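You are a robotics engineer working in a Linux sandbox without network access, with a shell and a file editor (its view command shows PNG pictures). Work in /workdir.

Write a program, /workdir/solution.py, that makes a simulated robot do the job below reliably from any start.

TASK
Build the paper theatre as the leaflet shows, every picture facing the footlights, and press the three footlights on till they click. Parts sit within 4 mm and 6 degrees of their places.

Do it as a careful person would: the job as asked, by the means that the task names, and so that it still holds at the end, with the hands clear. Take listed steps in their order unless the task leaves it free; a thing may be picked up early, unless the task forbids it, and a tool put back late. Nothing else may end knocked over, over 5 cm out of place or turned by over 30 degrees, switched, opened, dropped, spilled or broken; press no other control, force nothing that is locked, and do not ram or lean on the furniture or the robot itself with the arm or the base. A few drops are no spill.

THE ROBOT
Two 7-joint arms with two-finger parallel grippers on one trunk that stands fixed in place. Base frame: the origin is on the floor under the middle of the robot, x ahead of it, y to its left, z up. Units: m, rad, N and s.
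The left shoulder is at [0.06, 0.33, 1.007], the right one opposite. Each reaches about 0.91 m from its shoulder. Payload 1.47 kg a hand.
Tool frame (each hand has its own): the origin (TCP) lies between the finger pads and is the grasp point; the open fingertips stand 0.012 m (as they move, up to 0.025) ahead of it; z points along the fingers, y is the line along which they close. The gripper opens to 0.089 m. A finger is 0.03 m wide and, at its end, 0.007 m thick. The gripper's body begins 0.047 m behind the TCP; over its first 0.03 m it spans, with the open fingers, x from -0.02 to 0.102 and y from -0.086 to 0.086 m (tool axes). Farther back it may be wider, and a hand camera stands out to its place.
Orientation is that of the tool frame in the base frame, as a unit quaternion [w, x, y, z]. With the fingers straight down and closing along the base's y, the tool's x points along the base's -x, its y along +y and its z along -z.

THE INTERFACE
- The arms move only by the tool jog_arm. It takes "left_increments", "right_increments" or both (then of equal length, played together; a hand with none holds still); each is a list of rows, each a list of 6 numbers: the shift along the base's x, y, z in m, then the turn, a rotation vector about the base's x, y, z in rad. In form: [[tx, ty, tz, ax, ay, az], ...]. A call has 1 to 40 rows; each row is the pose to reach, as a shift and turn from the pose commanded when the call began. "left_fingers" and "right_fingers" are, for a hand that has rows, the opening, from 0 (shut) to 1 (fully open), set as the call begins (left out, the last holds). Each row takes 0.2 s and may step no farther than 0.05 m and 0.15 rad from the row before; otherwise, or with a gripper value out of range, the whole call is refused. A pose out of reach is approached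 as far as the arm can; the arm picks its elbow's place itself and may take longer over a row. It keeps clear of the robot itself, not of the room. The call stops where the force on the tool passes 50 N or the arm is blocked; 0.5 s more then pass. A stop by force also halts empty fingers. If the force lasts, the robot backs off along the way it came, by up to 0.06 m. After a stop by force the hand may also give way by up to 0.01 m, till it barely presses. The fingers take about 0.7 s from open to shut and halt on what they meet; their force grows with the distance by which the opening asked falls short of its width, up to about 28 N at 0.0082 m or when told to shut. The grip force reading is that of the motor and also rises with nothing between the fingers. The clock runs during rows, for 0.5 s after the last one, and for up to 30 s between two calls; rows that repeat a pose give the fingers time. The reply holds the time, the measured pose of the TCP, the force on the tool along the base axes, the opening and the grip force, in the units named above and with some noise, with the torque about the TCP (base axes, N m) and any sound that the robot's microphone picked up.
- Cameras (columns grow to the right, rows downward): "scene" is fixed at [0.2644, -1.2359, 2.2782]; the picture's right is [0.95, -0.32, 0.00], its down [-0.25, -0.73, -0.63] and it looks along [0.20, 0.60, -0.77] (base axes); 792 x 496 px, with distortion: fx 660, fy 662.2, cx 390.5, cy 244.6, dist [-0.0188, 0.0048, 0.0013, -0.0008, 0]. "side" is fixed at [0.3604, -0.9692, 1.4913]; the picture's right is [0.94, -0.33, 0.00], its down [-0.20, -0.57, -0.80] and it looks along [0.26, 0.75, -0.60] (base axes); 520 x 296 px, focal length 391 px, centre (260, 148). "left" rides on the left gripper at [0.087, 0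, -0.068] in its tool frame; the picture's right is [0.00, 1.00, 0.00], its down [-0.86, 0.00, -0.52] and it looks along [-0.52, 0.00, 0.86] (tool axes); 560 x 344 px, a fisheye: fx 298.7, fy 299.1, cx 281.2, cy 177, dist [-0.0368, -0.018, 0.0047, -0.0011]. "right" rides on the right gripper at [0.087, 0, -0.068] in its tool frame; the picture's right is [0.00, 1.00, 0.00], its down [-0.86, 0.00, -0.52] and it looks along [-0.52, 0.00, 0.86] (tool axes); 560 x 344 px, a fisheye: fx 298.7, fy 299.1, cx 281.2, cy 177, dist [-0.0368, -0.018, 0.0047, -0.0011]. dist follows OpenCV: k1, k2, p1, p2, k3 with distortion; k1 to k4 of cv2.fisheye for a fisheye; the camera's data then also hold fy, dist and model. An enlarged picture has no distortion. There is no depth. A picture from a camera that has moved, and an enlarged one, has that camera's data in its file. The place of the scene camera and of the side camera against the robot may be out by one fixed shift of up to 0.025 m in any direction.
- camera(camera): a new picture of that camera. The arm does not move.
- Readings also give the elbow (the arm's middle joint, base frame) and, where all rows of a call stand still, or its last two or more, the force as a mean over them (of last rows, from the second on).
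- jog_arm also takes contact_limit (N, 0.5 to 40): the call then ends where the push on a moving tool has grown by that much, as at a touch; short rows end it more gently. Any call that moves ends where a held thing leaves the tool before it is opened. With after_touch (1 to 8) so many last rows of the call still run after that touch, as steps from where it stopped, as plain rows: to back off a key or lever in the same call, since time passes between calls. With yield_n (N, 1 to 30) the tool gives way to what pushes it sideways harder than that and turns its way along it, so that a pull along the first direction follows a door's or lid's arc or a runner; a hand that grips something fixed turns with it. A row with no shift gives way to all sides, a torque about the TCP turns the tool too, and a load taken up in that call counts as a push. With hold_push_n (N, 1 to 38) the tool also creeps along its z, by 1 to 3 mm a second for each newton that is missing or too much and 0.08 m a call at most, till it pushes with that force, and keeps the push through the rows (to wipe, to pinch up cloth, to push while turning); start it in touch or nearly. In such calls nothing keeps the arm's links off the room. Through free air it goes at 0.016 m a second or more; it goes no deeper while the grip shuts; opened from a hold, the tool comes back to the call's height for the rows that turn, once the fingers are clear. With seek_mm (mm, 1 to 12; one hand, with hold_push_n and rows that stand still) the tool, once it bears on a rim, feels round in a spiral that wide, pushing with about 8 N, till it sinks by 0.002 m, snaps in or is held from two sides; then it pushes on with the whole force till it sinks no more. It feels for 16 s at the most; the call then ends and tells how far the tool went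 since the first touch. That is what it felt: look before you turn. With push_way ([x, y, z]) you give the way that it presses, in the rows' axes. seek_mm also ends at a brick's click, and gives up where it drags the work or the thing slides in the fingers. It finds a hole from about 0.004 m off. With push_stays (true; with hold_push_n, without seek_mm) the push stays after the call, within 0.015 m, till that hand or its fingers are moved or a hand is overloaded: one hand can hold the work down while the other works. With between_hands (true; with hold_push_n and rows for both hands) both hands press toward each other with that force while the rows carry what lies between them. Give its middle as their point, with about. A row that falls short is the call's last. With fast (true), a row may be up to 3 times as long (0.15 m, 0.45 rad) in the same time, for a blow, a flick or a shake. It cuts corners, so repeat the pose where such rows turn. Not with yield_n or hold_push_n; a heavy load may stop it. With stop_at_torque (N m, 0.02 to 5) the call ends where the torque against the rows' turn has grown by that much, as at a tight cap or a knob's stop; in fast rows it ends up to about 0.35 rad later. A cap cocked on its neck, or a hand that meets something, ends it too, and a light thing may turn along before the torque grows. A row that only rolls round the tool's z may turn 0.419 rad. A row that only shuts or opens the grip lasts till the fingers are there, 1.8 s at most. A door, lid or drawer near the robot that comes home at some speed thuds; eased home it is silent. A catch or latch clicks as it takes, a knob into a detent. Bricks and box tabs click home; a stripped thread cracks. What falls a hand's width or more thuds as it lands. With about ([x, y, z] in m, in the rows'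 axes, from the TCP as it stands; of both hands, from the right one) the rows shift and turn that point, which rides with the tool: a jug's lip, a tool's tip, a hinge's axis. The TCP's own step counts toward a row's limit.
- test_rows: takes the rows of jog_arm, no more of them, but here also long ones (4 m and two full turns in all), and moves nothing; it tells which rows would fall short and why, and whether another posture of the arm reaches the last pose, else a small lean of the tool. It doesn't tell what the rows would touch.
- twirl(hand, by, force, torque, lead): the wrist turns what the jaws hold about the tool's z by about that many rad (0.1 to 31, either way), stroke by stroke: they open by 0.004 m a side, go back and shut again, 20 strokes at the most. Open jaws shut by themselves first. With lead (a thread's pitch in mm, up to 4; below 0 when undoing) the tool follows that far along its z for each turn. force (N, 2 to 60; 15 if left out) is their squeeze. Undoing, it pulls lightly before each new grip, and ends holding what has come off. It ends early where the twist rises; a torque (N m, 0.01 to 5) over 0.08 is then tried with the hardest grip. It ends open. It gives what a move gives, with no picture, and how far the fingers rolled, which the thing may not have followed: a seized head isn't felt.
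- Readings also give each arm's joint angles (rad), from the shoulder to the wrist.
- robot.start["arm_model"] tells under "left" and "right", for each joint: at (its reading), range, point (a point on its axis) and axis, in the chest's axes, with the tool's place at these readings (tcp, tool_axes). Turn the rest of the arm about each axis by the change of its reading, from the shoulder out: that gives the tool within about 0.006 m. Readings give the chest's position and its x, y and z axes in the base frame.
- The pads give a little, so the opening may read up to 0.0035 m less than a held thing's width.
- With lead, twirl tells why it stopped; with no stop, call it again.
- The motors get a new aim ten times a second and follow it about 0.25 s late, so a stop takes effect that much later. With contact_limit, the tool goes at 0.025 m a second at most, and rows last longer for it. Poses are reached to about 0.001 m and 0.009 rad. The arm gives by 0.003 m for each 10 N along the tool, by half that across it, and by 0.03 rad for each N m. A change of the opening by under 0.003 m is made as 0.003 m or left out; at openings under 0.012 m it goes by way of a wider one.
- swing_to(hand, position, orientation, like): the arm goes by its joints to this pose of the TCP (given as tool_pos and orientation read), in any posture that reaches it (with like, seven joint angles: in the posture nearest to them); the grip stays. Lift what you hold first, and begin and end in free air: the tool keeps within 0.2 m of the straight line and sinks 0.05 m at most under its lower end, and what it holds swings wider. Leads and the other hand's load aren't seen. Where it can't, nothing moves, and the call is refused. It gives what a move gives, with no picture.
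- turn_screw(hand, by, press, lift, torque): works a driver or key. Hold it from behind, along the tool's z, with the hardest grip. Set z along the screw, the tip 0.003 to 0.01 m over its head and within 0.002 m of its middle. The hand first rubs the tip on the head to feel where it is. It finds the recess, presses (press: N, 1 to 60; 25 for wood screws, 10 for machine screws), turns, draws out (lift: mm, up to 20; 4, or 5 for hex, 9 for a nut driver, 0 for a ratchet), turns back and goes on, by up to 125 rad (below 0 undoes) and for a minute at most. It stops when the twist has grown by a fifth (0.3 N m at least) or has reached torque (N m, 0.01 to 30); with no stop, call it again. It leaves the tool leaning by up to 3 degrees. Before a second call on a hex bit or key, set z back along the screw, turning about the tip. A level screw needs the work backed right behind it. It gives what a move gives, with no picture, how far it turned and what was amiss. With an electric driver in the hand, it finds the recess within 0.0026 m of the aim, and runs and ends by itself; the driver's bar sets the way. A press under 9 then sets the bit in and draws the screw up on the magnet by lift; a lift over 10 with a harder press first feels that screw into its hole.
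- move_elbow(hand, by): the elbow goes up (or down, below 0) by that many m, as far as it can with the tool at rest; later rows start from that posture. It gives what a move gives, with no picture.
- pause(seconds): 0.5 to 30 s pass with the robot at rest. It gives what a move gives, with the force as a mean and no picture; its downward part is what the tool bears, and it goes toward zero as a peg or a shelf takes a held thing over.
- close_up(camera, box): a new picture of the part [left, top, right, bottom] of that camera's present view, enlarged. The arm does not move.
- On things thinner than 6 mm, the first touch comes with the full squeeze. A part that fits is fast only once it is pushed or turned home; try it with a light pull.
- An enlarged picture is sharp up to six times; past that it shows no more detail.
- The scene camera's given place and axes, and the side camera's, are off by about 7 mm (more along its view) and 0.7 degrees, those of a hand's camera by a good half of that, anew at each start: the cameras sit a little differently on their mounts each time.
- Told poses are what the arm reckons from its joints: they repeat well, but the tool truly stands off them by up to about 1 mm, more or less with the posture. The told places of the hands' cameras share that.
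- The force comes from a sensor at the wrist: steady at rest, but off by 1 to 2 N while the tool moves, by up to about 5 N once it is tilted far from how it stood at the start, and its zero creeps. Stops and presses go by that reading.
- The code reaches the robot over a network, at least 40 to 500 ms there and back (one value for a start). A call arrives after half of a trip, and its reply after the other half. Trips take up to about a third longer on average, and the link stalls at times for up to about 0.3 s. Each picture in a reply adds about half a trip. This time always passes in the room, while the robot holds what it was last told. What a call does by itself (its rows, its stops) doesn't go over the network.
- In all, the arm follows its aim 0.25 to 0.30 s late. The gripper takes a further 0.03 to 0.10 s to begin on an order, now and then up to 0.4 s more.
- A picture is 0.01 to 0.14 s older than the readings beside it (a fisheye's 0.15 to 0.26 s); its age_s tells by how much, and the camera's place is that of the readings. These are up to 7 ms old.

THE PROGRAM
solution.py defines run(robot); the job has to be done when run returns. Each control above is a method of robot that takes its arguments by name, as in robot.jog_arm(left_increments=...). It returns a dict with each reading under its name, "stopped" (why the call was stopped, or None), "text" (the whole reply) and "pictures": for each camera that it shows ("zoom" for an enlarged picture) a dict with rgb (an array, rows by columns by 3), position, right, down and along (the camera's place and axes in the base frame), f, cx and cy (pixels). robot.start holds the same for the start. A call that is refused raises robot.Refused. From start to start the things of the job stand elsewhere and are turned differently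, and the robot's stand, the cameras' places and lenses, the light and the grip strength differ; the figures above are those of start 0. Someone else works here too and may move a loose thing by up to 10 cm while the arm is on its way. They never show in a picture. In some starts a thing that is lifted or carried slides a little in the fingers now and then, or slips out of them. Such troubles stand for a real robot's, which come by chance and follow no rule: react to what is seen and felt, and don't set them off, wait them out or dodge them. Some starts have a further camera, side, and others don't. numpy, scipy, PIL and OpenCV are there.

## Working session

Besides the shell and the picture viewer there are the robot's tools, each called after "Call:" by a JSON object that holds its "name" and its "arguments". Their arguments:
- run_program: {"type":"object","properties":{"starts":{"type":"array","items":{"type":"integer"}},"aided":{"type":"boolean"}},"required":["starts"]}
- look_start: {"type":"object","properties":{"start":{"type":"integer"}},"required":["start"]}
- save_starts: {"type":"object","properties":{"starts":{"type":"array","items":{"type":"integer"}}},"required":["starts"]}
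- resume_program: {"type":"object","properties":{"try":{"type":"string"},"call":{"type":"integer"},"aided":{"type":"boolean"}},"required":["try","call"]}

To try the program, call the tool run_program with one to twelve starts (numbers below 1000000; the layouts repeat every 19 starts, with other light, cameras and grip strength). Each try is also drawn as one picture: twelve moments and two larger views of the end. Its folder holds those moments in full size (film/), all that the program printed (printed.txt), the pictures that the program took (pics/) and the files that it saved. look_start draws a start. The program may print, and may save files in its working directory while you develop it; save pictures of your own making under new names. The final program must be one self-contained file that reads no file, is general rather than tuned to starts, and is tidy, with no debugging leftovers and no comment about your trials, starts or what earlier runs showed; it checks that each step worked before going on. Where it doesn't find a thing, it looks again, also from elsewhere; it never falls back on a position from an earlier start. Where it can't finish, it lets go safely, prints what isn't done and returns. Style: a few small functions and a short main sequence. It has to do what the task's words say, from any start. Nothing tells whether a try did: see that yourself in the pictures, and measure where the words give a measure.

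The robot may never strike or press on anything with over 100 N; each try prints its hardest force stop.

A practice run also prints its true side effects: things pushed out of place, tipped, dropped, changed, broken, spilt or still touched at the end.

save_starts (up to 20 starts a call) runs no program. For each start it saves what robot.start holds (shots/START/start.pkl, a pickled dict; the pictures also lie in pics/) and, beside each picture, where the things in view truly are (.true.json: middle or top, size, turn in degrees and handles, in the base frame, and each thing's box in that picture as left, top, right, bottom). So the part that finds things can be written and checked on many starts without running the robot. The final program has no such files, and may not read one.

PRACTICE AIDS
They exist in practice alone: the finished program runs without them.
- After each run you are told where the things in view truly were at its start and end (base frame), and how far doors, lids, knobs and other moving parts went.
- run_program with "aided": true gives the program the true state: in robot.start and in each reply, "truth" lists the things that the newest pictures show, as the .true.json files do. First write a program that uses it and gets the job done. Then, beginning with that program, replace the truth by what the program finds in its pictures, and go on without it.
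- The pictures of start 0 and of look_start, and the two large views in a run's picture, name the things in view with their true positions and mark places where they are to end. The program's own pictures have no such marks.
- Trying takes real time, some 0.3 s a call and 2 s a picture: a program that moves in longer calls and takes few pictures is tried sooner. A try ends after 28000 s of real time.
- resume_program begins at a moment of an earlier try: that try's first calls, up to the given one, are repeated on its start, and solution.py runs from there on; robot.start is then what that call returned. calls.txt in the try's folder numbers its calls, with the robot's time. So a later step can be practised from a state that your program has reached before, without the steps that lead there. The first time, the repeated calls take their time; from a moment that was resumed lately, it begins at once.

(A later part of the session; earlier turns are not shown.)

```bash
cd /workdir; cat src/50_job* src/60_cards*
```

```text
# ----------------------------------------------------------------------------------------- the job

TABLE_MIDDLE = np.array([650.0, -100.0, 770.0])  # where the search for the stage begins
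LOOKOUTS = [(25, 30), (90, 10), (50, 45), (140, 20)]  # heading and slant of the views of a search
SURVEY = [(15, 56), (45, 56), (20, 32), (90, 30), (90, 0), (140, 25)]  # and of those of a lost part
SWEEP = 55  # how far the line between the hands may swing from left-right as they turn the stage
ARM_GIVE = 10  # by how much a hand lags when it drags a board


class Job:
    def __init__(self, robot):
        self.robot = robot
        self.clear = 160  # the height over the stage at which things pass over all that stands
        self.hands = {name: Hand(robot, name) for name in ("right", "left")}
        self.stage, self.racks, self.beam, self.parts = unpack()

    def cards_of(self, hand):
        return [part for part in self.parts if part.hand == hand.name and type(part) is Card]

    def other(self, hand):
        return self.hands["left" if hand.name == "right" else "right"]

    def high(self, place, extra=0):
        return at_height(place, self.stage.place[2, 3] + self.clear + extra)

    # finding things

    def guesses(self, hand, board, near, turns):
        """Rough places of a board, each seen from elsewhere."""
        for heading, slant in LOOKOUTS:
            hand.aim(near, 420, heading, slant, gap=89)
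            yield match(hand.look(), board.sprite, [pose(*near, rz=turn) for turn in turns], 220)[1]

    def calibrate(self, hand):
        """Find the stage, and by it the true pose of the hand's camera."""
        stage = self.stage
        near = TABLE_MIDDLE if stage.place is None else stage.place[:3, 3]
        for guess in self.guesses(hand, stage, near, range(0, 360, 6)):
            sightings = []
            for heading, slant in ((10, 55), (90, 25), (160, 10), (90, -15)):
                hand.aim(guess[:3, 3], 350, heading, slant)
                hand.rest()
                view = hand.look(apply(guess, stage.corners * 1.1))
                places = [guess @ pose(z=z, rz=turn) for z in range(-24, 25, 8) for turn in (-3, 0, 3)]
                score, place = match(view, stage.sprite, places, 60)
                place = fit(view, stage, place, range(6)) if score > 0.45 else None
                if place is None or sightings and apart(place, sightings[0][1])[0] > 25:
                    break
                sightings.append((view, place))
            else:
                hand.mount, stage.place = solve_mount(sightings, stage)
                return
        raise Trouble("the stage was not found")

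    def find(self, hand, board, near, turns=range(-132, -47, 6)):
        for guess in self.guesses(hand, board, near, turns):
            hand.aim(guess[:3, 3], 350, 90, 0)
            view = hand.look(apply(guess, board.corners * 1.2))
            _, place = match(view, board.sprite, [guess @ pose(rz=turn) for turn in range(-8, 9, 2)], 50)
            place = fit(view, board, place)
            if place is not None:
                board.place = place
                return
        raise Trouble(f"the {board.name} was not found")

    def still_there(self, hand, board):
        """Refine a board's place from where the hand is. If it has been moved, seek it anew."""
        place = fit(hand.look(apply(board.place, board.edges()[:, :3])), board, board.place)
        if place is None or apart(place, board.place)[0] > 6:
            self.find(hand, board, board.place[:3, 3])
            return False
        board.place = place
        return True

    def sort_cards(self, hand):
        """See which card stands in which slot of the hand's rack."""
        rack, cards = self.racks[hand.name], self.cards_of(hand)
        hand.aim(apply(rack.place, (0, 0, 30)), 350, 35, 48, gap=89)
        view = hand.look(apply(rack.place, box((-110, 110), (-95, 95), (0, 130))))
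        scores = [[match(view, card.sprite, [rack.place @ pose(*slot)], 4, card.sprite.grid()[..., 2] > 4)[0]
                   for slot in rack.slots] for card in cards]
        for i, j in zip(*linear_sum_assignment(scores, maximize=True)):
            cards[i].spot = pose(*rack.slots[j])
            log(cards[i].name, rack.slots[j], round(scores[i][j], 2), np.round(sorted(scores[i])[-2:], 2))

    # making room

    def drag(self, hand, spot, shift):
        """Press the shut fingers on a spot of a board and draw it along."""
        grip = from_above(hand.name)
        hand.move([self.high(spot), spot @ pose(z=8)], grip, gap=0)
        hand.move([spot @ pose(z=-6)], grip, contact_limit=4)
        touch = hand.tool @ inv(grip)
        end = pose(*shift + ARM_GIVE * unit(shift)) @ touch
        hand.move([touch] * 5 + [end], grip, step=8, hold_push_n=26)
        hand.move([self.high(hand.tool @ inv(grip), 20)], grip)

    def lane(self):
        """The y of the two racks' inner edges, left and right."""
        return [apply(self.racks[name].place, (125 * side, -50, 0))[1]
                for name, side in (("left", 1), ("right", -1))]

    def draw_racks(self):
        """Draw each rack near enough for its hand, and aside if the stage has no room to turn."""
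        left, right = self.lane()
        aside = max(0, norm(self.stage.size) + 10 - (left - right)) / 2
        if abs(yaw(self.stage.place) + 90) < 25:
            aside = 0
        for name, hand in self.hands.items():
            rack = self.racks[name]
            tools = [card.place @ pose(z=card.depth + 2, rx=1) @ card.grip for card in self.cards_of(hand)]
            nearer = np.clip(1.2 * max(map(hand.excess, tools)) + 3, 0, 38)
            if nearer > 3 or aside > 1:
                self.drag(hand, rack.place @ pose(27, -58), (-nearer, aside * hand.side, 0))
                self.find(hand, rack, rack.place[:3, 3])
                hand.park()

    def swivel(self, turn):
        """Turn the stage about its middle, as far as one stroke goes: the two hands push on
        opposite sides, near opposite corners."""
        start, sense = self.stage.place, np.sign(turn)
        width, depth = self.stage.size / 2
        faces = [pose(rz=90 * k) @ pose(*spot, -7) for k, spot in
                 enumerate([(width, 55 * sense), (depth, 85 * sense)] * 2)]
        offsets = [(start @ face - start)[:2, 3] for face in faces]
        rooms = [(SWEEP + sense * np.degrees(np.arctan2(x, y))) % 360 for x, y in offsets]
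        room, k = max((room, k) for k, room in enumerate(rooms) if room < 2 * SWEEP + 5)
        angles = np.linspace(-14, min(abs(turn), room), 36) * sense
        paths = {}
        for name, face in (("left", faces[k]), ("right", faces[k - 2])):
            sides = [start @ pose(rz=angle) @ face for angle in angles]
            paths[self.hands[name]] = [pose(*apply(side, (np.abs(side[:2, 0]) @ (15, 8.5), 0, 0)))
                                       for side in sides]
        grip, rows = from_above("left"), {}
        for hand, path in paths.items():
            hand.move([self.high(path[0]), path[0] @ pose(z=25)], grip, gap=0)
            hand.move([path[0]], grip, contact_limit=5)
            rows |= hand.rows([hand.within_reach(place, grip) for place in path + path[-2:-5:-1]])
        if not any(hand.reply["stopped"] for hand in paths):
            reply = self.robot.jog_arm(**rows)
            log('SWIVEL', angles[-1], reply['text'].replace('\n', ' | ')[:900])
            for hand in paths:
                hand.read(reply)
        for hand in paths:
            hand.move([self.high(hand.tool, 25)], pose())
            hand.park()

    def face_stage(self):
        """Bring the stage between the racks' front halves, its footlight side to the robot."""
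        hand, stage = self.hands["right"], self.stage
        goal = pose(self.front, np.mean(self.lane()), stage.place[2, 3], rz=-90)
        for _ in range(9):
            distance, angle = apart(stage.place, goal)
            if distance > 12:
                shift = (goal - stage.place)[:3, 3]
                self.drag(hand, pose(*stage.place[:3, 3] + 40 * unit(shift), rz=-90), shift)
            elif angle > 3:
                self.swivel(yaw(inv(stage.place) @ goal))
            else:
                return
            self.find(hand, stage, goal[:3, 3], range(0, 360, 6))
            log('STAGE', r6(stage.place), 'goal', r6(goal)[:2])
        raise Trouble("the stage could not be turned to face the robot")

    def set_up(self):
        for hand in self.hands.values():
            hand.park()
        for name, hand in self.hands.items():
            self.calibrate(hand)
            self.find(hand, self.racks[name], self.stage.place[:3, 3] + (0, 280 * hand.side, -10.5))
            self.sort_cards(hand)
            hand.park()
        self.front = min(rack.place[0, 3] for rack in self.racks.values()) - 84
        self.draw_racks()
        self.face_stage()
        self.hands["right"].park()

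    # cards

    def watch(self, hand):
        """Put the hand's camera before the stage, out of the other arm's way."""
        x, y, z = self.stage.place[:3, 3]
        hand.aim((x + 70, y + hand.side * max(120, 0.35 * abs(hand.shoulder[1] - y)), z), 412, 5, 58, gap=0)

    def front_view(self, watcher, top):
        """The watcher's view of the stage up to that height, set right by the stage's edges."""
        stage = self.stage
        view = watcher.look(apply(stage.place, [*stage.corners, (-110, -36, top), (110, -36, top)]))
        seen = fit(view, stage, stage.place, (0, 1, 2, 5))
        if seen is None or max(apart(seen, stage.place, corner)[0] for corner in stage.corners) > 10:
            raise Trouble("the stage is not where it was")
        view.camera = stage.place @ inv(seen) @ view.camera
        return view

    def see_portal(self, hand):
        """How far the beam lies off its place on the stage, seen from above."""
        top = pose(0, -36, 143)
        hand.aim((self.stage.place @ top)[:3, 3], 250, 90, 0, gap=89)
        hand.rest()
        view = hand.look(apply(self.stage.place @ top, self.beam.corners * (1.05, 8, 1)))
        stage = fit(view, self.stage, self.stage.place)
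        seen = None if stage is None else fit(view, self.beam, stage @ top)
        if seen is None:
            raise Trouble("the beam is not seen on its pillars")
        log('PORTAL', r6(inv(stage @ top) @ seen))
        return inv(stage @ top) @ seen

    def prepare(self, card):
        """The beam lies loose on its rack. Its seat and the crest's sway with the pillars."""
        hand = self.hands[card.hand]
        if card.name == "beam":
            leans = [six(part.spot)[3] for part in self.parts if "pillar" in part.name]
            left, right = (-2.3 * lean * (abs(lean) > 1.2) for lean in leans)
            log('LEAN', leans)
            card.tilt = pose(y=(left + right) / 2, rz=np.degrees((right - left) / 188))
            self.find(hand, self.beam, apply(card.place, (0, 0, card.height)))
            card.board, card.spot = self.beam, pose(z=-card.height)
        if card.name == "crest":
            card.tilt = self.see_portal(hand)

    def grasp(self, part):
        hand = self.hands[part.hand]
        hand.fingers(part.width + 19)
        hand.move([part.place @ pose(z=part.height - part.tip + 16)], part.grip)
        hand.move([part.place], part.grip, contact_limit=6)
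        log('GRIP', part.name, r6(inv(part.place) @ hand.tool @ inv(part.grip)))
        if apart(hand.tool @ inv(part.grip), part.place)[0] > 7:
            raise Trouble(f"the hand did not get down to the {part.name}")
        hand.shut(part, part.place, part.width)

    def pick(self, card):
        hand = self.hands[card.hand]
        self.watch(self.other(hand))
        self.prepare(card)
        for _ in range(3):
            hand.move([self.high(card.place, -card.tip)], card.grip, gap=60)
            if self.still_there(hand, card.board):
                break
        self.grasp(card)
        hand.move([card.place @ pose(z=card.depth + 4)], hand.grip, step=6)
        hand.move([self.high(card.place, card.depth)], card.grip)

    def see_held(self, card, grip):
        """The tool's true pose on a card that hangs over the stage, as the watcher sees it."""
        hand, stage = self.hands[card.hand], self.stage
        hand.rest()
        if not hand.holds():
            raise Trouble(f"the {card.name} is no longer in the fingers")
        place = fit(hand.look(apply(stage.place, stage.edges()[:, :3])), stage, stage.place)
        log('OWN', card.name, r6(place))
        if place is not None and apart(place, stage.place)[0] < 5:
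            stage.place = place
        place = hand.tool @ inv(grip)
        view = self.front_view(self.other(hand), (inv(stage.place) @ place)[2, 3] + card.height + 12)
        local = apply(inv(grip), card.sprite.grid())
        mask = (np.abs(local[..., 0]) > 22) | (local[..., 2] > FINGERTIP + 6)
        score, seen = locate(view, card.sprite, place, 14 + 2 * card.period, 12, mask)
        log('HELD', card.name, round(score, 2), r6(card.grip @ inv(hand.tool) @ seen))
        return inv(seen) @ hand.tool if score > 0.38 else grip

    def put(self, card):
        hand, stage, grip = self.hands[card.hand], self.stage, card.grip
        seat = pose(*card.slot) @ card.tilt
        hover = seat @ pose(0, -6, card.depth + 14)
        hand.move([self.high(stage.place @ hover, card.depth)], grip)
        for _ in range(3):
            hand.move([stage.place @ hover], grip)
            grip = self.see_held(card, grip)
            if hand.insert(stage.place @ seat @ pose(z=card.drop), grip, card.depth - card.drop):
                break
        else:
            raise Trouble(f"the {card.name} does not go in")
        hand.settle(stage.place @ seat, grip)
        self.leave(card, grip)
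        self.check_seated(card)

    def leave(self, card, grip):
        """Let go and draw back. A card that went in steeply pitched is righted by the open fingers."""
        hand, stage = self.hands[card.hand], self.stage
        hand.fingers(card.width + 6)
        card.lay(hand.tool @ inv(grip))
        if card.drop > 9:
            tip = stage.place @ pose(*card.slot) @ pose(8, 3, 61, rx=15)
            hand.move([tip], from_above(hand.name), step=3)
            hand.move([tip @ pose(z=30)], from_above(hand.name))
        place = hand.tool @ inv(grip)
        hand.move([place @ pose(z=card.height - card.tip + 14)], grip, step=12)
        aside = stage.place @ pose(-170 * hand.side, 0)
        extra = max(0, pose(*card.slot)[2, 3] + card.height + 17 - self.clear) - card.tip
        hand.move([self.high(place @ pose(y=-6), extra), self.high(aside, extra)], grip)

    def check_seated(self, card):
        stage, seat = self.stage, pose(*card.slot)
        view = self.front_view(self.other(self.hands[card.hand]), seat[2, 3] + card.height + 40)
        mask = card.sprite.grid()[..., 2] > 1
        score, seen = locate(view, card.sprite, stage.place @ seat, 16, 8, mask)
        log('SEATED', card.name, round(score, 2), r6(inv(stage.place @ seat) @ seen))
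        distance, angle = apart(seen, stage.place @ seat, card.middle)
        if score < 0.38 or distance > 3.5 or angle > 4:
            raise Trouble(f"the {card.name} is not seen in its place")
        if "pillar" in card.name:
            _, seen = match(view, card.sprite, [stage.place @ seat @ pose(rx=k / 4) for k in range(-12, 13)], 3, mask)
        self.seat(card, seen)

    def seat(self, part, place):
        part.board = self.stage
        part.lay(place)
        self.stage.holes.pop(part.slot, None)
        self.clear = max(self.clear, pose(*part.slot)[2, 3] + part.height + 17)

    # footlights

    def see_light(self, light, place, span):
        """The place of a footlight that stands within span of this one, or None."""
        hand = self.hands[light.hand]
        view = hand.look(apply(place, box((-span - 12, span + 12), (-span - 12, span + 12), (0, 20))))
        score, seen = match(view, light.sprite, [place], span)
        log('LIGHT', round(score, 2), r6(inv(place) @ seen))
        return seen if score > 0.6 else None

    def light_places(self, light):
        """Where a footlight may be: where it was, or at the yellowest spots in a view from above."""
        yield light.place
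        hand, others = self.hands[light.hand], self.others(light)
        for near in (light.place[:3, 3], apply(self.stage.place, (60, -68, 0))):
            hand.move([self.high(hand.tool, 40)], pose())
            hand.aim(near, 350, 20, 10, gap=89)
            spots = near + np.mgrid[-130:130:2, -130:130:2, :1].reshape(3, -1).T
            spots[:, 2] = self.ground(spots)
            seen, shown = SoftView(hand.look(spots), others).at(spots.reshape(130, 130, 3) + (0, 0, 5))
            yellow = cv2.morphologyEx(np.maximum(seen[..., 1], 0.25), cv2.MORPH_TOPHAT, np.ones((11, 11)))
            yellow = cv2.GaussianBlur(shown * yellow ** 2, (0, 0), 3).ravel()
            yellow[KDTree(others).query(spots)[0] < 10] = 0
            while yellow.max() > 0.001:
                spot = spots[yellow.argmax()]
                yellow[norm(spots - spot, axis=1) < 25] = 0
                u, v, _ = apply(inv(self.stage.place), spot)
                if abs(u) > 150 or v < -55:  # elsewhere the hand would meet the theatre
                    place = pose(*spot, rz=-90)
                    hand.move([self.high(hand.tool, 40) @ inv(light.grip), self.high(place)], light.grip)
                    yield place

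    def pick_light(self, light):
        hand = self.hands[light.hand]
        if apart(hand.tool, light.place @ light.grip)[1] > 15:
            self.hands_up()
            hand.move([self.high(light.place)], light.grip)
        for place in self.light_places(light):
            hand.move([place @ pose(z=45)], light.grip, gap=60)
            if (place := self.see_light(light, place, 20)) is not None:
                light.lay(place)
                return self.grasp(light)
        raise Trouble(f"the {light.name} was not found")

    def press(self, light, seat):
        """Push a footlight onto its pin till it clicks. One that tips is aimed anew, which rights it."""
        hand = self.hands[light.hand]
        for _ in range(4):
            seen = self.see_light(light, hand.tool @ inv(hand.grip), 7)
            if seen is None or not hand.holds():
                raise Trouble(f"the {light.name} is not upright in the fingers")
            grip = inv(seen) @ hand.tool
            over = seat @ pose(z=min(8, (inv(seat) @ seen)[2, 3]))
            hand.move([over], grip, step=3)
            hand.settle(seat, grip)
            log('NOTE over pin', r6(inv(seat) @ hand.tool @ inv(grip))[:3])
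            hand.move([seat @ pose(0, -0.4, -9), seat @ pose(z=1)], grip, step=2, contact_limit=28)
            if "snap" in hand.reply["text"]:
                return
            log('NOTE no snap', r6(inv(seat) @ hand.tool @ inv(grip))[:3])
        raise Trouble(f"the {light.name} did not click")

    def put_light(self, light):
        hand, stage = self.hands[light.hand], self.stage
        u, v, _ = (inv(stage.place) @ hand.tool @ inv(hand.grip))[:3, 3]
        way = [pose(u, v, 14), pose(u, -70, 14), pose(*light.slot, 14)]
        hand.move([stage.place @ place for place in way], hand.grip, step=20)
        hand.rest()
        place = fit(hand.look(apply(stage.place, stage.corners)), stage, stage.place)
        if place is None:
            raise Trouble("the stage is not where it was")
        stage.place, seat = place, place @ pose(*light.slot)
        self.press(light, seat)
        hand.fingers(light.width + 8)
        light.lay(seat)
        hand.move([seat @ pose(0, -2, 26)], hand.grip, step=10)
        seen = self.see_light(light, seat, 7)
        if seen is None or apart(seen, seat)[0] > 3:
            raise Trouble(f"the {light.name} is not seen on its pin")
        self.seat(light, seat)
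        hand.move([stage.place @ pose(180, -70, 30)], hand.grip)
```

```bash
cd /workdir; cat src/70_rec* src/80_main* src/90_debug*; cat edrop.py; cat tab.py; cat dev.py
```

```text
    # parts that have slipped

    def ground(self, points):
        """The height of the board or of the table under each point."""
        heights = np.full(len(points), self.stage.place[2, 3] - 30.3)
        for board in (self.stage, *self.racks.values()):
            over = (np.abs(apply(inv(board.place), points)[:, :2]) < board.size / 2).all(1)
            heights[over] = board.place[2, 3]
        return heights

    def others(self, part):
        return np.vstack([apply(other.place, other.points) for other in self.parts if other is not part])

    def obstacles(self, part):
        """Points of all that stands round a part and of the ground, in the part's frame."""
        points = apply(part.place, part.middle) + np.mgrid[-180:181:3, -180:181:3, :1].reshape(3, -1).T
        points[:, 2] = self.ground(points) - 1.5
        return apply(inv(part.place), np.vstack([points, self.others(part)]))

    def at_rest(self, part, place):
        """The place of a part, corrected by the ground that it must be lying on."""
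        normal = place[:3, 1] * np.sign(place[2, 1])
        if normal[2] > np.cos(np.radians(4)):
            place = turned(place, apply(place, part.middle), turn_between(normal, (0, 0, 1)))
        points = apply(place, part.points)
        gap = np.percentile(points[:, 2] - self.ground(points), 1)
        return pose(z=-gap * (abs(gap) < 3)) @ place

    def possible(self, part, others, place):
        """Whether a part can lie at a place: borne by the ground or other parts, and in neither."""
        points = apply(place, part.points)
        above, beside = points[:, 2] - self.ground(points), others.query(points)[0]
        return (above < -4).mean() < 0.08 and (beside < 4).mean() < 0.5 and min(*above, *beside) < 8

    def survey(self, hand, near):
        views = []
        for heading, slant in SURVEY:
            with suppress(Trouble):
                hand.aim(near, 370, heading, slant, gap=89)
            hand.rest()
            views.append(hand.look(near + box((-130, 130), (-150, 150), (0, 30))))
        hand.park()
        return views

    def seek(self, part):
        """Find a lost card: near where it last was, else on or round its rack or the stage."""
        others, stage, found = self.others(part), self.stage.place, []
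        for place in (part.place, self.racks[part.hand].place, stage, stage @ pose(y=150)):
            near = at_height(place, stage[2, 3])[:3, 3]
            search = Search(part, self.survey(self.hands[part.hand], near), others)
            found.append(search.around(near, partial(self.possible, part, KDTree(others))))
            log('NOTE seek', round(found[-1][0], 2), [v.view.id for v in search.views], np.round(r6(found[-1][1])))
            if found[-1][0] > 0.56:
                break
        score, place = max(found, key=lambda each: each[0])
        if score < 0.4:
            raise Trouble(f"the {part.name} was not found")
        part.lay(self.at_rest(part, place))

    def ways_to_take(self, hand, part):
        """The grips by which a hand can take a part from where it lies. Best are those from above,
        with the hand's camera not turned to its shoulder."""
        place = part.place

        def cost(grip):
            tool = place @ grip
            facing = tool[:3, 0] @ unit(hand.shoulder - tool[:3, 3])
            return 30 * norm(tool[:2, 2]) + 60 * max(0, facing - 0.3)

        grips = [each for each in [(-100, part.grip, part.width), *face_grips(part), *edge_grips(part)]
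                 if (place @ each[1])[2, 2] < -0.3 and hand.excess(place @ each[1]) < 0]
        return free_grips(grips, self.obstacles(part), cost)

    def take(self, hand, part):
        """Take a part from where it lies and lift it; False if this hand cannot get at it."""
        for grip, width in islice(self.ways_to_take(hand, part), 12):
            tool = part.place @ grip
            before = tool @ pose(z=-22)
            with suppress(Trouble):
                hand.swing(self.high(before, 90))
                if hand.reaches([hand.within_reach(self.high(before), pose()), before, tool]):
                    break
        else:
            hand.park()
            return False
        log('NOTE take', hand.name, np.round(r6(grip)), round(width), 'down', tool[2, 2].round(2))
        hand.move([self.high(before, 25)], pose(), gap=width + ROOM)
        if not hand.move([before], pose(), contact_limit=6):
            raise Trouble(f"the hand met something on its way to the {part.name}")
        hand.move([tool @ pose(z=1 if part.is_solid(width) else 6)], pose(), step=1.5, contact_limit=3)
        hand.shut(part, part.place, width)
        hand.move([pose(z=22) @ hand.tool], pose(), step=5)
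        hand.move([self.high(hand.tool, 40 + part.height)], pose(), step=25)
        return True

    def meet(self, giver, wanted):
        """Hold a part out in mid-air, turned to suit both arms, with the other hand before its grip."""
        taker = self.other(giver)
        turns = Rotation.random(3000, random_state=0).as_rotvec(degrees=True)
        places, comfort = poses(np.c_[0 * turns, turns]), 0
        for hand, grip in ((giver, giver.grip), (taker, wanted)):
            axes = (places @ grip)[:, :3]
            comfort += axes[..., 2] @ (0.9, -1.6 * hand.side, -1) + axes[..., 0] @ (0.5, 0, 0.2)
        middle = self.stage.place[0, 3] + 30, 0, self.high(pose(), 180)[2, 3]
        for place in places[np.argsort(-comfort)[:60:6]]:
            place = pose(*middle - apply(place, wanted[:3, 3])) @ place
            with suppress(Trouble):
                giver.swing(place @ giver.grip)
                taker.swing(place @ wanted @ pose(z=-120))
                log('NOTE over', taker.name, np.round(r6(wanted)), 'z', giver.tool[:3, 2].round(1), taker.tool[:3, 2].round(1))
                return
        raise Trouble("the hands cannot meet")

    def see_pivoted(self, hand, part):
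        """Correct the grip on a card that is held by its edges, and so may have swung round in the
        fingers. Tells by how much it has."""
        pivot = hand.grip @ pose(z=fingertip(hand.gap) - 1.5)
        search, before = Search(part, [hand.look()], hand_points(hand.tool, hand.gap)), hand.tool @ inv(hand.grip)
        place = search.best([before @ pivot @ pose(ry=turn) @ inv(pivot) for turn in range(-90, 91, 3)])
        score, place = search.refine(place, 12, pivot, (1.5, 0.5, 1, 0.5, 3, 3))
        log('NOTE pivot', search.views[0].view.id, round(score, 2), r6(inv(before @ pivot) @ place @ pivot))
        if score > 0.25:
            hand.grip = inv(place) @ hand.tool
        return apart(hand.tool @ inv(hand.grip), before)[1]

    def hand_over(self, part):
        giver, taker = part.holder, self.other(part.holder)
        for _ in range(3):
            wanted = next_grip(part)
            taker.park()
            self.meet(giver, wanted)
            if not giver.holds():
                raise Trouble(f"the {part.name} is no longer in the fingers")
            if part.is_solid(giver.gap) or self.see_pivoted(giver, part) < 15:
                break
        place = giver.tool @ inv(giver.grip)
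        taker.move([place @ wanted @ pose(z=-40)], pose(), gap=part.width + ROOM + 4)
        taker.move([place @ wanted], pose(), step=4, contact_limit=5)
        log('NOTE met', r6(inv(place @ wanted) @ taker.tool)[:3])
        taker.shut(part, place, part.width)
        giver.fingers(giver.gap + ROOM)
        giver.move([giver.tool @ pose(z=-110)], pose(), step=20)
        giver.park()

    def take_stock(self, part):
        """After a trouble, note where the part last was, and see where the boards are."""
        own, rack, holder = self.hands[part.hand], self.racks[part.hand], part.holder
        if holder is not None and not holder.holds():
            part.lay(holder.tool @ inv(holder.grip))
        self.hands_up()
        if part.holder is None:
            self.find(own, rack, rack.place[:3, 3])
        free = self.other(own) if part.holder is own else own
        self.find(free, self.stage, self.stage.place[:3, 3])
        free.park()

    def retrieve(self, card):
        """Get a card, from wherever it is, into its own hand by its own grip."""
        own = self.hands[card.hand]
        if card.holder is None:
            self.seek(card)
            if max(apart(card.place, self.stage.place @ pose(*card.slot), card.middle)) < 3:
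                return self.seat(card, card.place)
            if not any(self.take(hand, card) for hand in (own, self.other(own))):
                raise Trouble(f"no hand can get at the {card.name}")
        for _ in range(6):
            if card.holder is own and max(apart(own.grip, card.grip)) < 8:
                own.swing(self.high(self.stage.place @ pose(-140 * own.side), 70) @ card.grip)
                return self.watch(self.other(own))
            self.hand_over(card)
        raise Trouble(f"the {card.name} could not be taken by its top")

    # the main sequence

    def hands_up(self):
        """Lift the hands clear. An empty one is parked, one that holds a part waits over its rack."""
        for hand in self.hands.values():
            if hand.tool[2, 3] < self.high(hand.tool, 100)[2, 3]:
                hand.move([self.high(hand.tool, 140)], pose(), step=25)
        for hand in sorted(self.hands.values(), key=Hand.holds):
            if hand.holds():
                hand.swing(self.high(self.racks[hand.name].place @ pose(y=-60), 170) @ from_above(hand.name))
            else:
                hand.park()

    def install(self, part):
        """Bring a part to its place. After a trouble, see how things stand and go on from there."""
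        is_card = isinstance(part, Card)
        pick, put = (self.pick, self.put) if is_card else (self.pick_light, self.put_light)
        for attempt in range(TRIES):
            try:
                if attempt:
                    self.take_stock(part)
                if attempt and is_card:
                    self.retrieve(part)
                elif part.holder is None:
                    pick(part)
                if part.board is not self.stage:
                    put(part)
                return
            except (Trouble, self.robot.Refused) as trouble:
                print(f"Trouble with the {part.name}: {trouble}")
        raise Trouble(f"the {part.name} could not be put in")


TRIES = 6
def run(robot):
    job = Job(robot)
    job.set_up()
    build(job)


def build(job):
    for part in job.parts:
        if part.board is not job.stage:
            job.install(part)
    job.hands_up()


# ---- development hooks
import pickle as _pk, builtins as _b, time as _t, inspect as _in, traceback as _tb
_f = open('log.txt', 'w'); _n = [0]; _calls = [0]; _truth = [None]
def log(*a): _b.print(*a, file=_f, flush=True)
def print(*a): log('PRINT', *a); _b.print(*a)
def r6(m): return None if m is None else np.round(six(m), 2).tolist()
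def _who(): return '/'.join(f.function for f in _in.stack(0)[2:8] if f.function not in ('move', 'play', '_play', 'run', '_run', '<listcomp>', '<lambda>', '<module>', 'main', '_run_code', '_run_module_as_main', 'build', 'attempt', 'install', '_install', 'set_up'))
_play0 = Hand.play
def _play(s, tools, gap=None, **o):
    ok = _play0(s, tools, gap, **o); r = s.reply; h = s.name
    e = np.r_[(s.tool - tools[-1])[:3, 3], six(s.tool @ inv(tools[-1]))[3:]]
    log(f"  #{_calls[0]} t{r['clock']} {h[0]} {_who()} n{len(tools)} at", np.round(s.tool[:3, 3], 1).tolist(), 'e', np.round(e, 1).tolist(), 'F', r[h + '_wrist_force'], 'gap', round(s.gap, 1), r[h + '_gripper_force'], 'q', np.round(r[h + '_joint angles'], 1).tolist(), (r['stopped'] or '')[:18])
    text = ' | '.join(l for l in r['text'].split('\n') if l and 'as was asked' not in l and not l.startswith(('left_', 'right_', 'left joints', 'right joints', 'chest', 'clock', 'truth', 'stops so far')))
    if text: log('     TEXT', text[:400])
    return ok
Hand.play = _play
_look0 = Hand.look
def _look(s, points=None):
    v = _look0(s, points); _n[0] += 1; v.id = _n[0]
    p = dict(v.picture); p['rgb'] = cv2.imencode('.png', p['rgb'])[1]
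    _pk.dump(dict(picture=p, camera=v.camera, hand=s.name, tool=s.tool, mount=s.mount, who=_who(), truth=_truth[0]), open(f'v{v.id}.pkl', 'wb'))
    log(f'  #{_calls[0]} view {v.id} {s.name[0]} {_who()}', v.rgb.shape[:2])
    return v
Hand.look = _look
_fit0 = fit
def fit(view, board, place, *a, **k):
    out = _fit0(view, board, place, *a, **k)
    log(f'   fit v{getattr(view, "id", 0)} {board.name}', 'from', r6(place), 'moved', None if out is None else r6(inv(place) @ out))
    return out
_match0 = match
def match(view, sprite, places, span, *a, **k):
    out = _match0(view, sprite, places, span, *a, **k)
    if 'sort' not in _who() and 'locate' not in _who(): log(f'   match v{getattr(view, "id", 0)} {_who()} {out[0]:.2f}', r6(out[1]), 'off', r6(inv(places[len(places) // 2]) @ out[1]))
    return out
class _Spy:
    def __init__(s, r):
        s._r = r; s.start = r.start; s.Refused = r.Refused
        if 'FROM' in globals():
            s.start = {**_pk.load(open(f'/workdir/shots/{FROM}/start.pkl', 'rb')), **{k: v for k, v in r.start.items() if k != 'pictures'}}
    def __getattr__(s, n):
        def call(**k):
            _calls[0] += 1; r = getattr(s._r, n)(**k); _truth[0] = r.get('truth') or _truth[0]; return r
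        return call
import copy as _cp
def checkpoint(s):
    boards = [s.stage, *s.racks.values(), s.beam]
    _pk.dump(dict(clear=s.clear, boards=[(b.place, b.holes) for b in boards], mounts={k: h.mount for k, h in s.hands.items()}, spots=[(boards.index(p.board), p.spot, getattr(p, 'tilt', None)) for p in s.parts]), open(f'ck{_calls[0]}.pkl', 'wb'))
_install0 = Job.install
def _install(s, part):
    log('=====', part.name, _calls[0]); checkpoint(s)
    return _install0(s, part)
Job.install = _install
def restore(robot, path):
    job = Job(robot); d = _pk.load(open('/workdir/runs/' + path + '.pkl', 'rb')); _calls[0] = int(path.split('ck')[-1])
    boards = [job.stage, *job.racks.values(), job.beam]
    if 'first' in d:
        import glob; d0 = _pk.load(open(min(glob.glob('/workdir/runs/' + path.split('/')[0] + '/ck*.pkl'), key=lambda f: int(f.split('ck')[-1][:-4])), 'rb'))
        job.clear = d['job']['clear']; job.stage.__dict__.update(d['stage'])
        for k in job.hands: job.hands[k].__dict__.update(d['hands'][k]); job.racks[k].__dict__.update(d['racks'][k])
        for p in job.parts:
            if p.name not in d['parts']: p.board, p.spot = job.stage, pose(*p.slot)
            elif type(p) is Card: p.spot = pose(*d0['parts'][p.name]['source'])
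        return job
    job.clear = d['clear']
    for b, (b.place, b.holes) in zip(boards, d['boards']): pass
    for k, h in job.hands.items(): h.mount = d['mounts'][k]
    for p, (k, p.spot, p.tilt) in zip(job.parts, d['spots']): p.board = boards[k]
    return job
_run = run
def run(robot):
    t = _t.time()
    try: _run(_Spy(robot))
    except Exception: log(_tb.format_exc()); print(_tb.format_exc().split('\n')[-2])
    log('real', round(_t.time() - t), 'cpu', round(_t.process_time()))
import random
TRIES=2
_put0=Job.put
def build(job):
    rng=random.Random(int(job.stage.place[0,3]*1000)); k=rng.randrange(3); todo=set()
    def put(job,card):
        if card not in todo: return _put0(job,card)
        todo.remove(card); hand=job.hands[card.hand]
        a=hand.tool@inv(card.grip); b=at_height(job.stage.place@pose(*card.slot),a[2,3])
        p=blend(a,b,rng.uniform(0.05,0.95))@pose(rx=rng.uniform(-6,6),ry=rng.uniform(-12,12))
        hand.move([p],card.grip); hand.fingers(40)
        log('NOTE drop',_calls[0],np.round(apply(inv(job.stage.place),p[:3,3]))); checkpoint(job)
        raise Trouble('dropped')
    Job.put=put
    for i,card in enumerate(job.parts[:16]):
        if card.board is job.stage: continue
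        if i%3==k: todo.add(card)
        try: job.install(card)
        except Trouble as t:
            log('NOTE GAVE UP',t); job.hands_up()
            for h in job.hands.values():
                if h.holds(): h.park(); h.fingers(80); card.spot=pose(z=-700)
            if 'pillar' in card.name or card.name=='beam': break
    job.hands_up()
import sys,glob,re
# only what is unusual; -a shows all
A='-a' in sys.argv; args=[a for a in sys.argv[1:] if a!='-a']
for d in sorted(glob.glob('/workdir/runs/%03d_*'%int(args[0]))):
    s=d.split('start')[-1]
    if len(args)>1 and s not in args[1:]: continue
    print('\n--- %s (L%d)'%(s,int(s)%19),end=''); part='setup'; shown=None; ins=0
    def out(t):
        global shown
        if shown!=part: print('\n  %s:'%part,end=''); shown=part
        print(' '+t,end='')
    for l in open(d+'/log.txt'):
        k=l.split(' ')[0]; m=re.search(r'\[.*\]',l); x=eval(m[0]) if m and k in('OWN','HELD','IN','SEATED','GRIP','PORTAL') else None
        if k=='=====': part=l[6:-1]; ins=0
        elif k=='OWN' and not x: out('own None')
        elif k in('HELD','SEATED'):
            sc=float(l.split(' [')[0].split()[-1]); lim=3 if k=='HELD' else 1.6
            if A or sc<0.56 or max(map(abs,x[:3]))>lim or abs(x[4])>lim: out('%s %.2f %.1f,%.1f,%.1f r%.1f'%(k[0],sc,*x[:3],x[4]))
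        elif k=='GRIP' and max(map(abs,x[:3]))>2: out('GRIP %.1f,%.1f,%.1f'%tuple(x[:3]))
        elif k=='IN':
            ins+=1
            if A or ins>2 or ins==2 and x[2]>2: out('IN %.1f,%.1f,%.1f'%tuple(x[:3]))
        elif k=='PORTAL': out('PORTAL %.1f,%.1f r%.1f'%(x[0],x[1],x[5]) if x else 'PORTAL None')
        elif k=='LEAN' and (A or max(abs(float(a)) for a in re.findall(r'-?\d+\.\d+(?:e-\d+)?',l))>1.1): out('LEAN '+' '.join('%.2f'%float(a) for a in re.findall(r'-?\d+\.\d+(?:e-\d+)?',l)))
        elif k in('PRINT','NOTE'): out('! '+re.sub(r'\.(?=[ \]])','',re.sub(r' +',' ',re.sub('Trouble with the .*?: ','T:',l[len(k)+1:-1])))[:110])
        elif k=='real': out(l.strip())
        elif 'TEXT' in l and re.search('left the tool|passed its|thud|other arm|crack',l): out('<'+l.strip()[5:110]+'>')
print()
import numpy as np, cv2, json, pickle
def proj(p,P):
    P=np.asarray(P,float); d=P-np.array(p['position']); x,y,z=d@np.array(p['right']),d@np.array(p['down']),d@np.array(p['along'])
    fy=p.get('fy',p['f']); m=p.get('model')
    if m=='fisheye':
        r=np.hypot(x,y)+1e-12; th=np.arctan2(r,z); k=p['dist']
        t=th*(1+k[0]*th**2+k[1]*th**4+k[2]*th**6+k[3]*th**8); a,b=t*x/r,t*y/r
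    else:
        a,b=x/z,y/z
        if m=='radial':
            k=p['dist']; r2=a*a+b*b; s=1+k[0]*r2+k[1]*r2**2+k[4]*r2**3
            a,b=a*s+2*k[2]*a*b+k[3]*(r2+2*a*a), b*s+k[2]*(r2+2*b*b)+2*k[3]*a*b
    return np.stack([p['cx']+p['f']*a,p['cy']+fy*b],-1)
def load(path):
    p=json.load(open(path[:-4]+'.json')); p['rgb']=cv2.imread(path)[:,:,::-1].copy()
    for k in ('position','right','down','along'): p[k]=np.array(p[k])
    return p
def ortho(p,O,ex,ey,w,h,res):
    u,v=np.meshgrid(np.arange(w),np.arange(h))
    P=np.array(O)+res*(u[...,None]*np.array(ex)+v[...,None]*np.array(ey))
    q=proj(p,P).astype(np.float32)
    return cv2.remap(p['rgb'],q[...,0],q[...,1],cv2.INTER_CUBIC)
def save(name,im): cv2.imwrite(name,im[:,:,::-1] if im.ndim==3 else im)
def tile(ims,n):
    h=max(i.shape[0] for i in ims);w=max(i.shape[1] for i in ims)
    W=np.zeros((h*((len(ims)+n-1)//n),w*n,3),np.uint8)
    for k,i in enumerate(ims):
        if i.ndim==2:i=np.dstack([i]*3)
        W[k//n*h:k//n*h+i.shape[0],k%n*w:k%n*w+i.shape[1]]=i
    return W
def pk(run,name):
    import glob
    return pickle.load(open(glob.glob(f'/workdir/runs/{run:03d}_*/{name}.pkl')[0],'rb'))
import glob, types
def sol():
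    m=types.ModuleType('sol'); import sys; sys.modules['sol']=m
    exec(''.join(open(f).read() for f in sorted(glob.glob('/workdir/src/[1-8][0-9]_*.py'))),m.__dict__); return m
S=sol()
def V(run,start,n):
    d=pickle.load(open(glob.glob(f'/workdir/runs/{run:03d}_*t{start}/v{n}.pkl')[0],'rb'))
    d['picture']['rgb']=cv2.imdecode(d['picture']['rgb'],1); v=S.View(d['picture'],d['camera']); v.d=d; v.id=n; return v
def show(run,start,ns,cols=3,k=1):
    ims=[]
    for n in ns:
        im=V(run,start,n).picture['rgb'].copy(); cv2.putText(im,str(n),(4,18),0,0.6,(255,255,0),2); ims.append(cv2.resize(im,None,fx=k,fy=k,interpolation=cv2.INTER_AREA))
    save('/workdir/v/a.png',tile(ims,cols))
r6=lambda m:None if m is None else np.round(S.six(m),2).tolist()
def rect(v,place,xs,ys,k,gain=2,tick=10):
    x,y=np.meshgrid(np.arange(xs[0],xs[1],1/k),np.arange(ys[1],ys[0],-1/k))
    im=np.nan_to_num(v.colours(S.apply(place,np.dstack([x,y,0*x]))))
    im=np.clip(im*gain,0,255).astype(np.uint8).copy()
    for a in range(int(np.ceil(xs[0]/tick))*tick,xs[1],tick):
        X=int((a-xs[0])*k); cv2.line(im,(X,0),(X,8),(0,255,255)); cv2.putText(im,str(a),(X-10,20),0,0.4,(0,255,255))
    for a in range(int(np.ceil(ys[0]/5))*5,ys[1],5):
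        Y=int((ys[1]-a)*k); cv2.line(im,(0,Y),(8,Y),(0,255,255)); cv2.putText(im,str(a),(10,Y+4),0,0.4,(0,255,255))
    return im
def drops(run):
    out=[]
    for f in sorted(glob.glob(f'/workdir/runs/{run:03d}_*/drop*.pkl'),key=lambda f:(int(f.split('start')[1].split('/')[0]),int(f.split('drop')[1][:-4]))):
        d=pickle.load(open(f,'rb')); d['start']=int(f.split('start')[1].split('/')[0]); d['run']=run; out.append(d)
    return out
```

```bash
cd /workdir; ls runs | tail -30 | tr '\n' ' '; for s in 24 26; do echo; echo == $s; grep -n "footlight" runs/029_start$s/log.txt | head; done; awk '/===== middle footlight/,0' runs/029_start24/log.txt | grep -v "view \|fit v\|match v" | cut -c1-170 | sed 's/ q \[.*\]//' | head -50
```

```text
027_start23 028_start14 029_start19 029_start20 029_start22 029_start23 029_start24 029_start26 029_start27 029_start28 029_start30 029_start32 030_start24 031_start24 032_start0 032_start11 032_start13 032_start15 032_start16 032_start4 032_start7 032_start8 033_start14 034_start14 034_start15 034_start4 034_start8 035_start14 036_start14 037_start24 
== 24
589:===== left footlight 405
598:GRIP left footlight [-0.14, -0.13, -0.02, -0.05, 0.05, 0.08] -342
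604:HELD left footlight 0.89 [0.6, 0.3, -0.0, 0.0, -0.0, -0.0]

== 26
595:===== left footlight 409
604:GRIP left footlight [-0.2, 0.03, -0.11, 0.2, -0.45, -0.12] -342
610:HELD left footlight 0.9 [-0.3, 0.3, -0.0, 0.0, 0.0, 0.0]
617:SEATED left footlight 0.92 [0.0, 0.3, 0.0, 0.0, 0.0, 0.0]
619:===== middle footlight 427
627:GRIP middle footlight [0.52, -1.01, 0.22, 0.36, -0.14, 0.03] -345
633:HELD middle footlight 0.88 [0.3, 0.0, -0.0, -0.0, -0.0, -0.0]
```

```bash
cd /workdir; awk '/===== left footlight/,0' runs/029_start24/log.txt | cut -c1-200 | sed 's/ q \[.*\]//' | head -34; echo; awk '/===== left footlight/,0' runs/029_start26/log.txt | cut -c1-200 | sed 's/ q \[.*\]//' | tail -42 | grep -v "match v"; cat runs/037_start24/log.txt | sed 's/ q \[.*\]//' | cut -c1-200
```

```text
===== left footlight 405
  #408 t736.7 r mount_light n33 at [572.5, -309.5, 988.6] e [-0.1, 0.7, -0.5, 0.4, 0.0, 0.1] F [0.1, 1.1, -1.4] gap 0.0 20.0 
  #409 t738.5 r mount_light n5 at [572.6, -310.6, 831.9] e [-0.0, -0.4, -0.5, -0.3, -0.2, -0.2] F [0.3, 1.5, -1.1] gap 60.1 0.1 
  #410 view 88 r see_light/mount_light (560, 560)
   match v88 see_light/mount_light 0.93 [580.87, -311.13, 759.46, -0.0, -0.0, -90.18] off [0.9, -1.5, 0.0, 0.0, 0.0, 0.0]
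  #411 t739.9 r fingers/grasp/mount_light n2 at [572.5, -310.8, 832.0] e [-0.1, -0.2, 0.1, 0.1, 0.1, 0.0] F [0.5, 1.5, -1.3] gap 34.0 0.1 
  #412 t741.0 r grasp/mount_light n2 at [571.1, -311.3, 817.9] e [-0.0, -0.2, 0.5, -0.2, -0.1, -0.2] F [0.0, 1.5, -0.8] gap 34.0 0.1 
  #413 t743.0 r grasp/mount_light n2 at [571.1, -310.9, 787.7] e [-0.0, 0.2, 0.3, 0.1, 0.0, 0.1] F [0.3, 1.5, -0.9] gap 34.0 0.1 
  #414 t744.5 r fingers/grasp/mount_light n2 at [571.0, -311.0, 787.4] e [-0.1, -0.1, -0.3, 0.0, -0.0, -0.0] F [0.1, 1.7, -1.1] gap 14.9 25.2 
GRIP left footlight [-0.14, -0.13, -0.02, -0.05, 0.05, 0.08] -342
  #415 t748.0 r mount_light n14 at [504.5, -40.0, 812.3] e [-0.5, 0.2, 0.3, 0.2, 0.3, 0.3] F [0.2, 1.5, -1.5] gap 14.9 24.8 
  #417 view 89 r mount_light (560, 560)
   fit v89 stage from [585.24, -91.79, 770.1, 0.0, 0.0, -87.47] moved [-0.56, -0.16, 0.0, 0.0, 0.0, -0.15]
  #418 view 90 r see_light/mount_light (560, 560)
   match v90 see_light/mount_light 0.89 [514.67, -40.41, 784.31, -0.05, 0.34, -87.16] off [0.6, 0.3, 0.0, 0.0, -0.0, 0.0]
HELD left footlight 0.89 [0.6, 0.3, -0.0, 0.0, -0.0, -0.0]
  #419 t754.0 r mount_light n19 at [506.4, -39.8, 797.5] e [1.8, -1.0, -0.5, 0.1, -0.4, -0.1] F [2.0, 0.0, 0.0] gap 14.9 24.9 
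NOTE trouble no click
Traceback (most recent call last):
  File "solution.py", line 980, in run
    try: _run(_Spy(robot))
         ~~~~^^^^^^^^^^^^^
  File "solution.py", line 886, in run
    build(job)
    ~~~~~^^^^^
  File "solution.py", line 907, in build
    job.install(card)
    ~~~~~~~~~~~^^^^^^
  File "solution.py", line 968, in _install
    return _install0(s, part)
  File "solution.py", line 858, in install
    return self.mount_light(card)
           ~~~~~~~~~~~~~~~~^^^^^^
  File "solution.py", line 849, in mount_light

  #426 view 93 r see_light/mount_light (560, 560)
SEATED left footlight 0.92 [0.0, 0.3, 0.0, 0.0, 0.0, 0.0]
  #427 t808.5 r mount_light n9 at [505.7, -244.5, 824.2] e [-0.1, 0.1, 0.0, 0.1, -0.2, -0.1] F [-0.8, 0.6, 0.9] gap 22.9 0.0 
===== middle footlight 427
  #428 t810.2 r mount_light n5 at [568.4, -303.8, 833.0] e [0.2, -0.4, 0.3, -0.3, 0.3, -0.4] F [-0.9, 0.4, 0.8] gap 60.1 0.1 
  #429 view 94 r see_light/mount_light (560, 560)
  #430 t812.0 r fingers/grasp/mount_light n2 at [568.1, -303.7, 832.9] e [-0.3, 0.1, -0.1, 0.1, 0.0, 0.6] F [-0.9, 0.6, 0.9] gap 34.1 0.0 
  #431 t813.1 r grasp/mount_light n2 at [567.9, -301.9, 817.0] e [1.2, 0.9, -0.7, 0.2, 0.1, -0.4] F [-0.8, 0.4, 0.9] gap 34.1 0.0 
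  #432 t815.2 r grasp/mount_light n2 at [565.5, -303.3, 787.8] e [-1.2, -0.5, 0.1, 0.1, 0.1, 0.0] F [-0.6, 0.3, 1.0] gap 34.1 0.1 
  #433 t816.5 r fingers/grasp/mount_light n2 at [565.5, -303.3, 787.9] e [0.0, 0.0, 0.1, -0.3, -0.4, 0.0] F [-0.6, 0.5, 0.8] gap 14.9 28.0 
GRIP middle footlight [0.52, -1.01, 0.22, 0.36, -0.14, 0.03] -345
  #434 t820.0 r mount_light n14 at [516.6, -24.6, 812.9] e [-0.0, -0.2, 0.4, 0.1, 0.4, 0.4] F [-0.7, 0.5, 0.6] gap 14.9 27.6 
  #436 view 95 r mount_light (560, 560)
   fit v95 stage from [595.52, -27.88, 770.34, -0.0, -0.0, -92.88] moved [-0.11, 0.27, 0.0, 0.0, 0.0, -0.0]
  #437 view 96 r see_light/mount_light (560, 560)
HELD middle footlight 0.88 [0.3, 0.0, -0.0, -0.0, -0.0, -0.0]
  #438 t826.3 r mount_light n19 at [518.7, -24.1, 797.0] e [1.8, -0.1, -1.5, -0.1, -0.4, -0.3] F [1.9, 0.4, -1.2] gap 14.9 28.0 
NOTE trouble no click
Traceback (most recent call last):
  File "solution.py", line 980, in run
    try: _run(_Spy(robot))
         ~~~~^^^^^^^^^^^^^
  File "solution.py", line 886, in run
    build(job)
    ~~~~~^^^^^
  File "solution.py", line 907, in build
    job.install(card)
    ~~~~~~~~~~~^^^^^^
  File "solution.py", line 968, in _install
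    return _install0(s, part)
  File "solution.py", line 858, in install
    return self.mount_light(card)
           ~~~~~~~~~~~~~~~~^^^^^^
  File "solution.py", line 849, in mount_light
    raise Trouble('no click')
<run_path>.Trouble: no click

PRINT <run_path>.Trouble: no click
real 899 cpu 42
NOTE left footlight [0.39, 1.54, -0.68, 0.47, 0.12, -0.02]
  #406 view 1 r see_light/press (560, 560)
   match v1 see_light/press 0.69 [517.62, -40.28, 769.43, 0.46, -0.26, -87.64] off [0.9, 1.2, 0.0, 0.0, 0.0, 0.0]
LIGHT 0.69 [0.9, 1.2, 0.0, 0.0, 0.0, 0.0]
  #407 t755.3 r press n2 at [504.3, -38.5, 798.7] e [0.5, 0.2, 1.3, 0.0, -0.2, -0.3] F [4.0, -0.8, 0.5] gap 14.9 24.7 
  #408 t756.4 r settle/press n2 at [503.9, -38.5, 798.9] e [0.1, 0.1, 0.2, -0.1, 0.1, 0.1] F [4.2, 0.3, -0.5] gap 14.9 24.9 
NOTE over pin [-0.15, -0.0, 0.82]
  #409 t760.6 r press n18 at [504.0, -38.4, 798.4] e [0.2, 0.3, -0.7, -0.1, 0.1, 0.1] F [3.3, 0.3, -1.4] gap 14.9 24.7 
NOTE no snap [-0.25, 0.1, 0.32]
  #410 view 2 r see_light/press (560, 560)
   match v2 see_light/press 0.68 [515.22, -38.84, 770.41, -0.18, 0.06, -87.49] off [0.9, 1.5, 0.0, -0.0, -0.0, -0.0]
LIGHT 0.68 [0.9, 1.5, 0.0, -0.0, -0.0, -0.0]
  #411 t761.9 r press n2 at [503.8, -38.5, 799.5] e [0.3, 0.2, 1.1, -0.1, 0.0, 0.1] F [4.6, 0.3, 0.3] gap 14.9 24.4 
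NOTE over pin [-0.16, 0.25, 1.43]
  #412 t766.1 r press n18 at [502.8, -38.4, 799.4] e [-0.7, 0.3, 0.3, 0.0, 0.2, -0.1] F [2.2, -0.2, 0.5] gap 14.9 24.8 
NOTE no snap [-0.31, -0.8, 1.31]
  #413 view 3 r see_light/press (560, 560)
   match v3 see_light/press 0.68 [514.02, -38.84, 771.41, -0.1, 0.14, -87.69] off [0.9, 1.5, 0.0, -0.0, 0.0, -0.0]
LIGHT 0.68 [0.9, 1.5, 0.0, -0.0, 0.0, -0.0]
  #414 t767.4 r press n2 at [502.7, -38.4, 799.5] e [-0.8, 0.3, 0.1, -0.1, 0.1, -0.1] F [2.6, -0.5, 0.4] gap 14.9 24.6 
  #415 t768.4 r settle/press n2 at [502.7, -38.4, 799.5] e [-0.8, 0.0, 0.0, -0.1, 0.1, -0.1] F [2.3, -0.5, 1.0] gap 14.9 24.9 
  #416 t769.5 r settle/press n2 at [502.8, -38.3, 799.5] e [-0.7, 0.1, 0.0, -0.1, 0.3, -0.1] F [1.4, -1.0, 0.3] gap 14.9 24.9 
  #417 t770.5 r settle/press n2 at [502.8, -38.3, 799.5] e [-0.7, 0.0, 0.1, -0.1, 0.3, -0.1] F [1.6, -1.1, 0.2] gap 14.9 24.7 
  #418 t771.6 r settle/press n2 at [502.8, -38.3, 799.6] e [-0.7, 0.0, 0.2, -0.1, 0.3, -0.1] F [1.3, -0.8, 0.2] gap 14.9 24.4 
NOTE over pin [-0.35, -0.87, 1.48]
  #419 t775.8 r press n18 at [503.2, -38.4, 798.8] e [-0.3, 0.3, -0.3, -0.0, -0.1, 0.3] F [1.4, 0.7, 0.0] gap 14.5 24.5 
NOTE no snap [-0.34, -0.27, 0.76]
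  #420 view 4 r see_light/press (560, 560)
   match v4 see_light/press 0.61 [514.84, -38.47, 770.86, 0.06, -0.1, -87.33] off [0.6, 1.8, 0.0, 0.0, -0.0, 0.0]
LIGHT 0.61 [0.6, 1.8, 0.0, 0.0, -0.0, 0.0]
  #421 t777.1 r press n2 at [503.2, -38.4, 799.0] e [-0.1, 0.6, 0.2, -0.0, -0.1, 0.3] F [1.0, 1.1, -0.2] gap 14.5 25.1 
NOTE over pin [-0.64, 0.03, 0.96]
  #422 t781.3 r press n18 at [503.5, -38.4, 798.7] e [0.2, 0.6, -0.4, 0.2, -0.2, 0.3] F [1.1, 1.4, -0.2] gap 14.5 25.1 
NOTE no snap [-0.75, 0.38, 0.68]
Traceback (most recent call last):
  File "solution.py", line 1543, in run
    try: _run(_Spy(robot))
         ~~~~^^^^^^^^^^^^^
  File "solution.py", line 1465, in run
    job.press(light,seat)
    ~~~~~~~~~^^^^^^^^^^^^
  File "solution.py", line 1219, in press
    raise Trouble(f"the {light.name} did not click")
<run_path>.Trouble: the left footlight did not click

PRINT <run_path>.Trouble: the left footlight did not click
real 84 cpu 1
```

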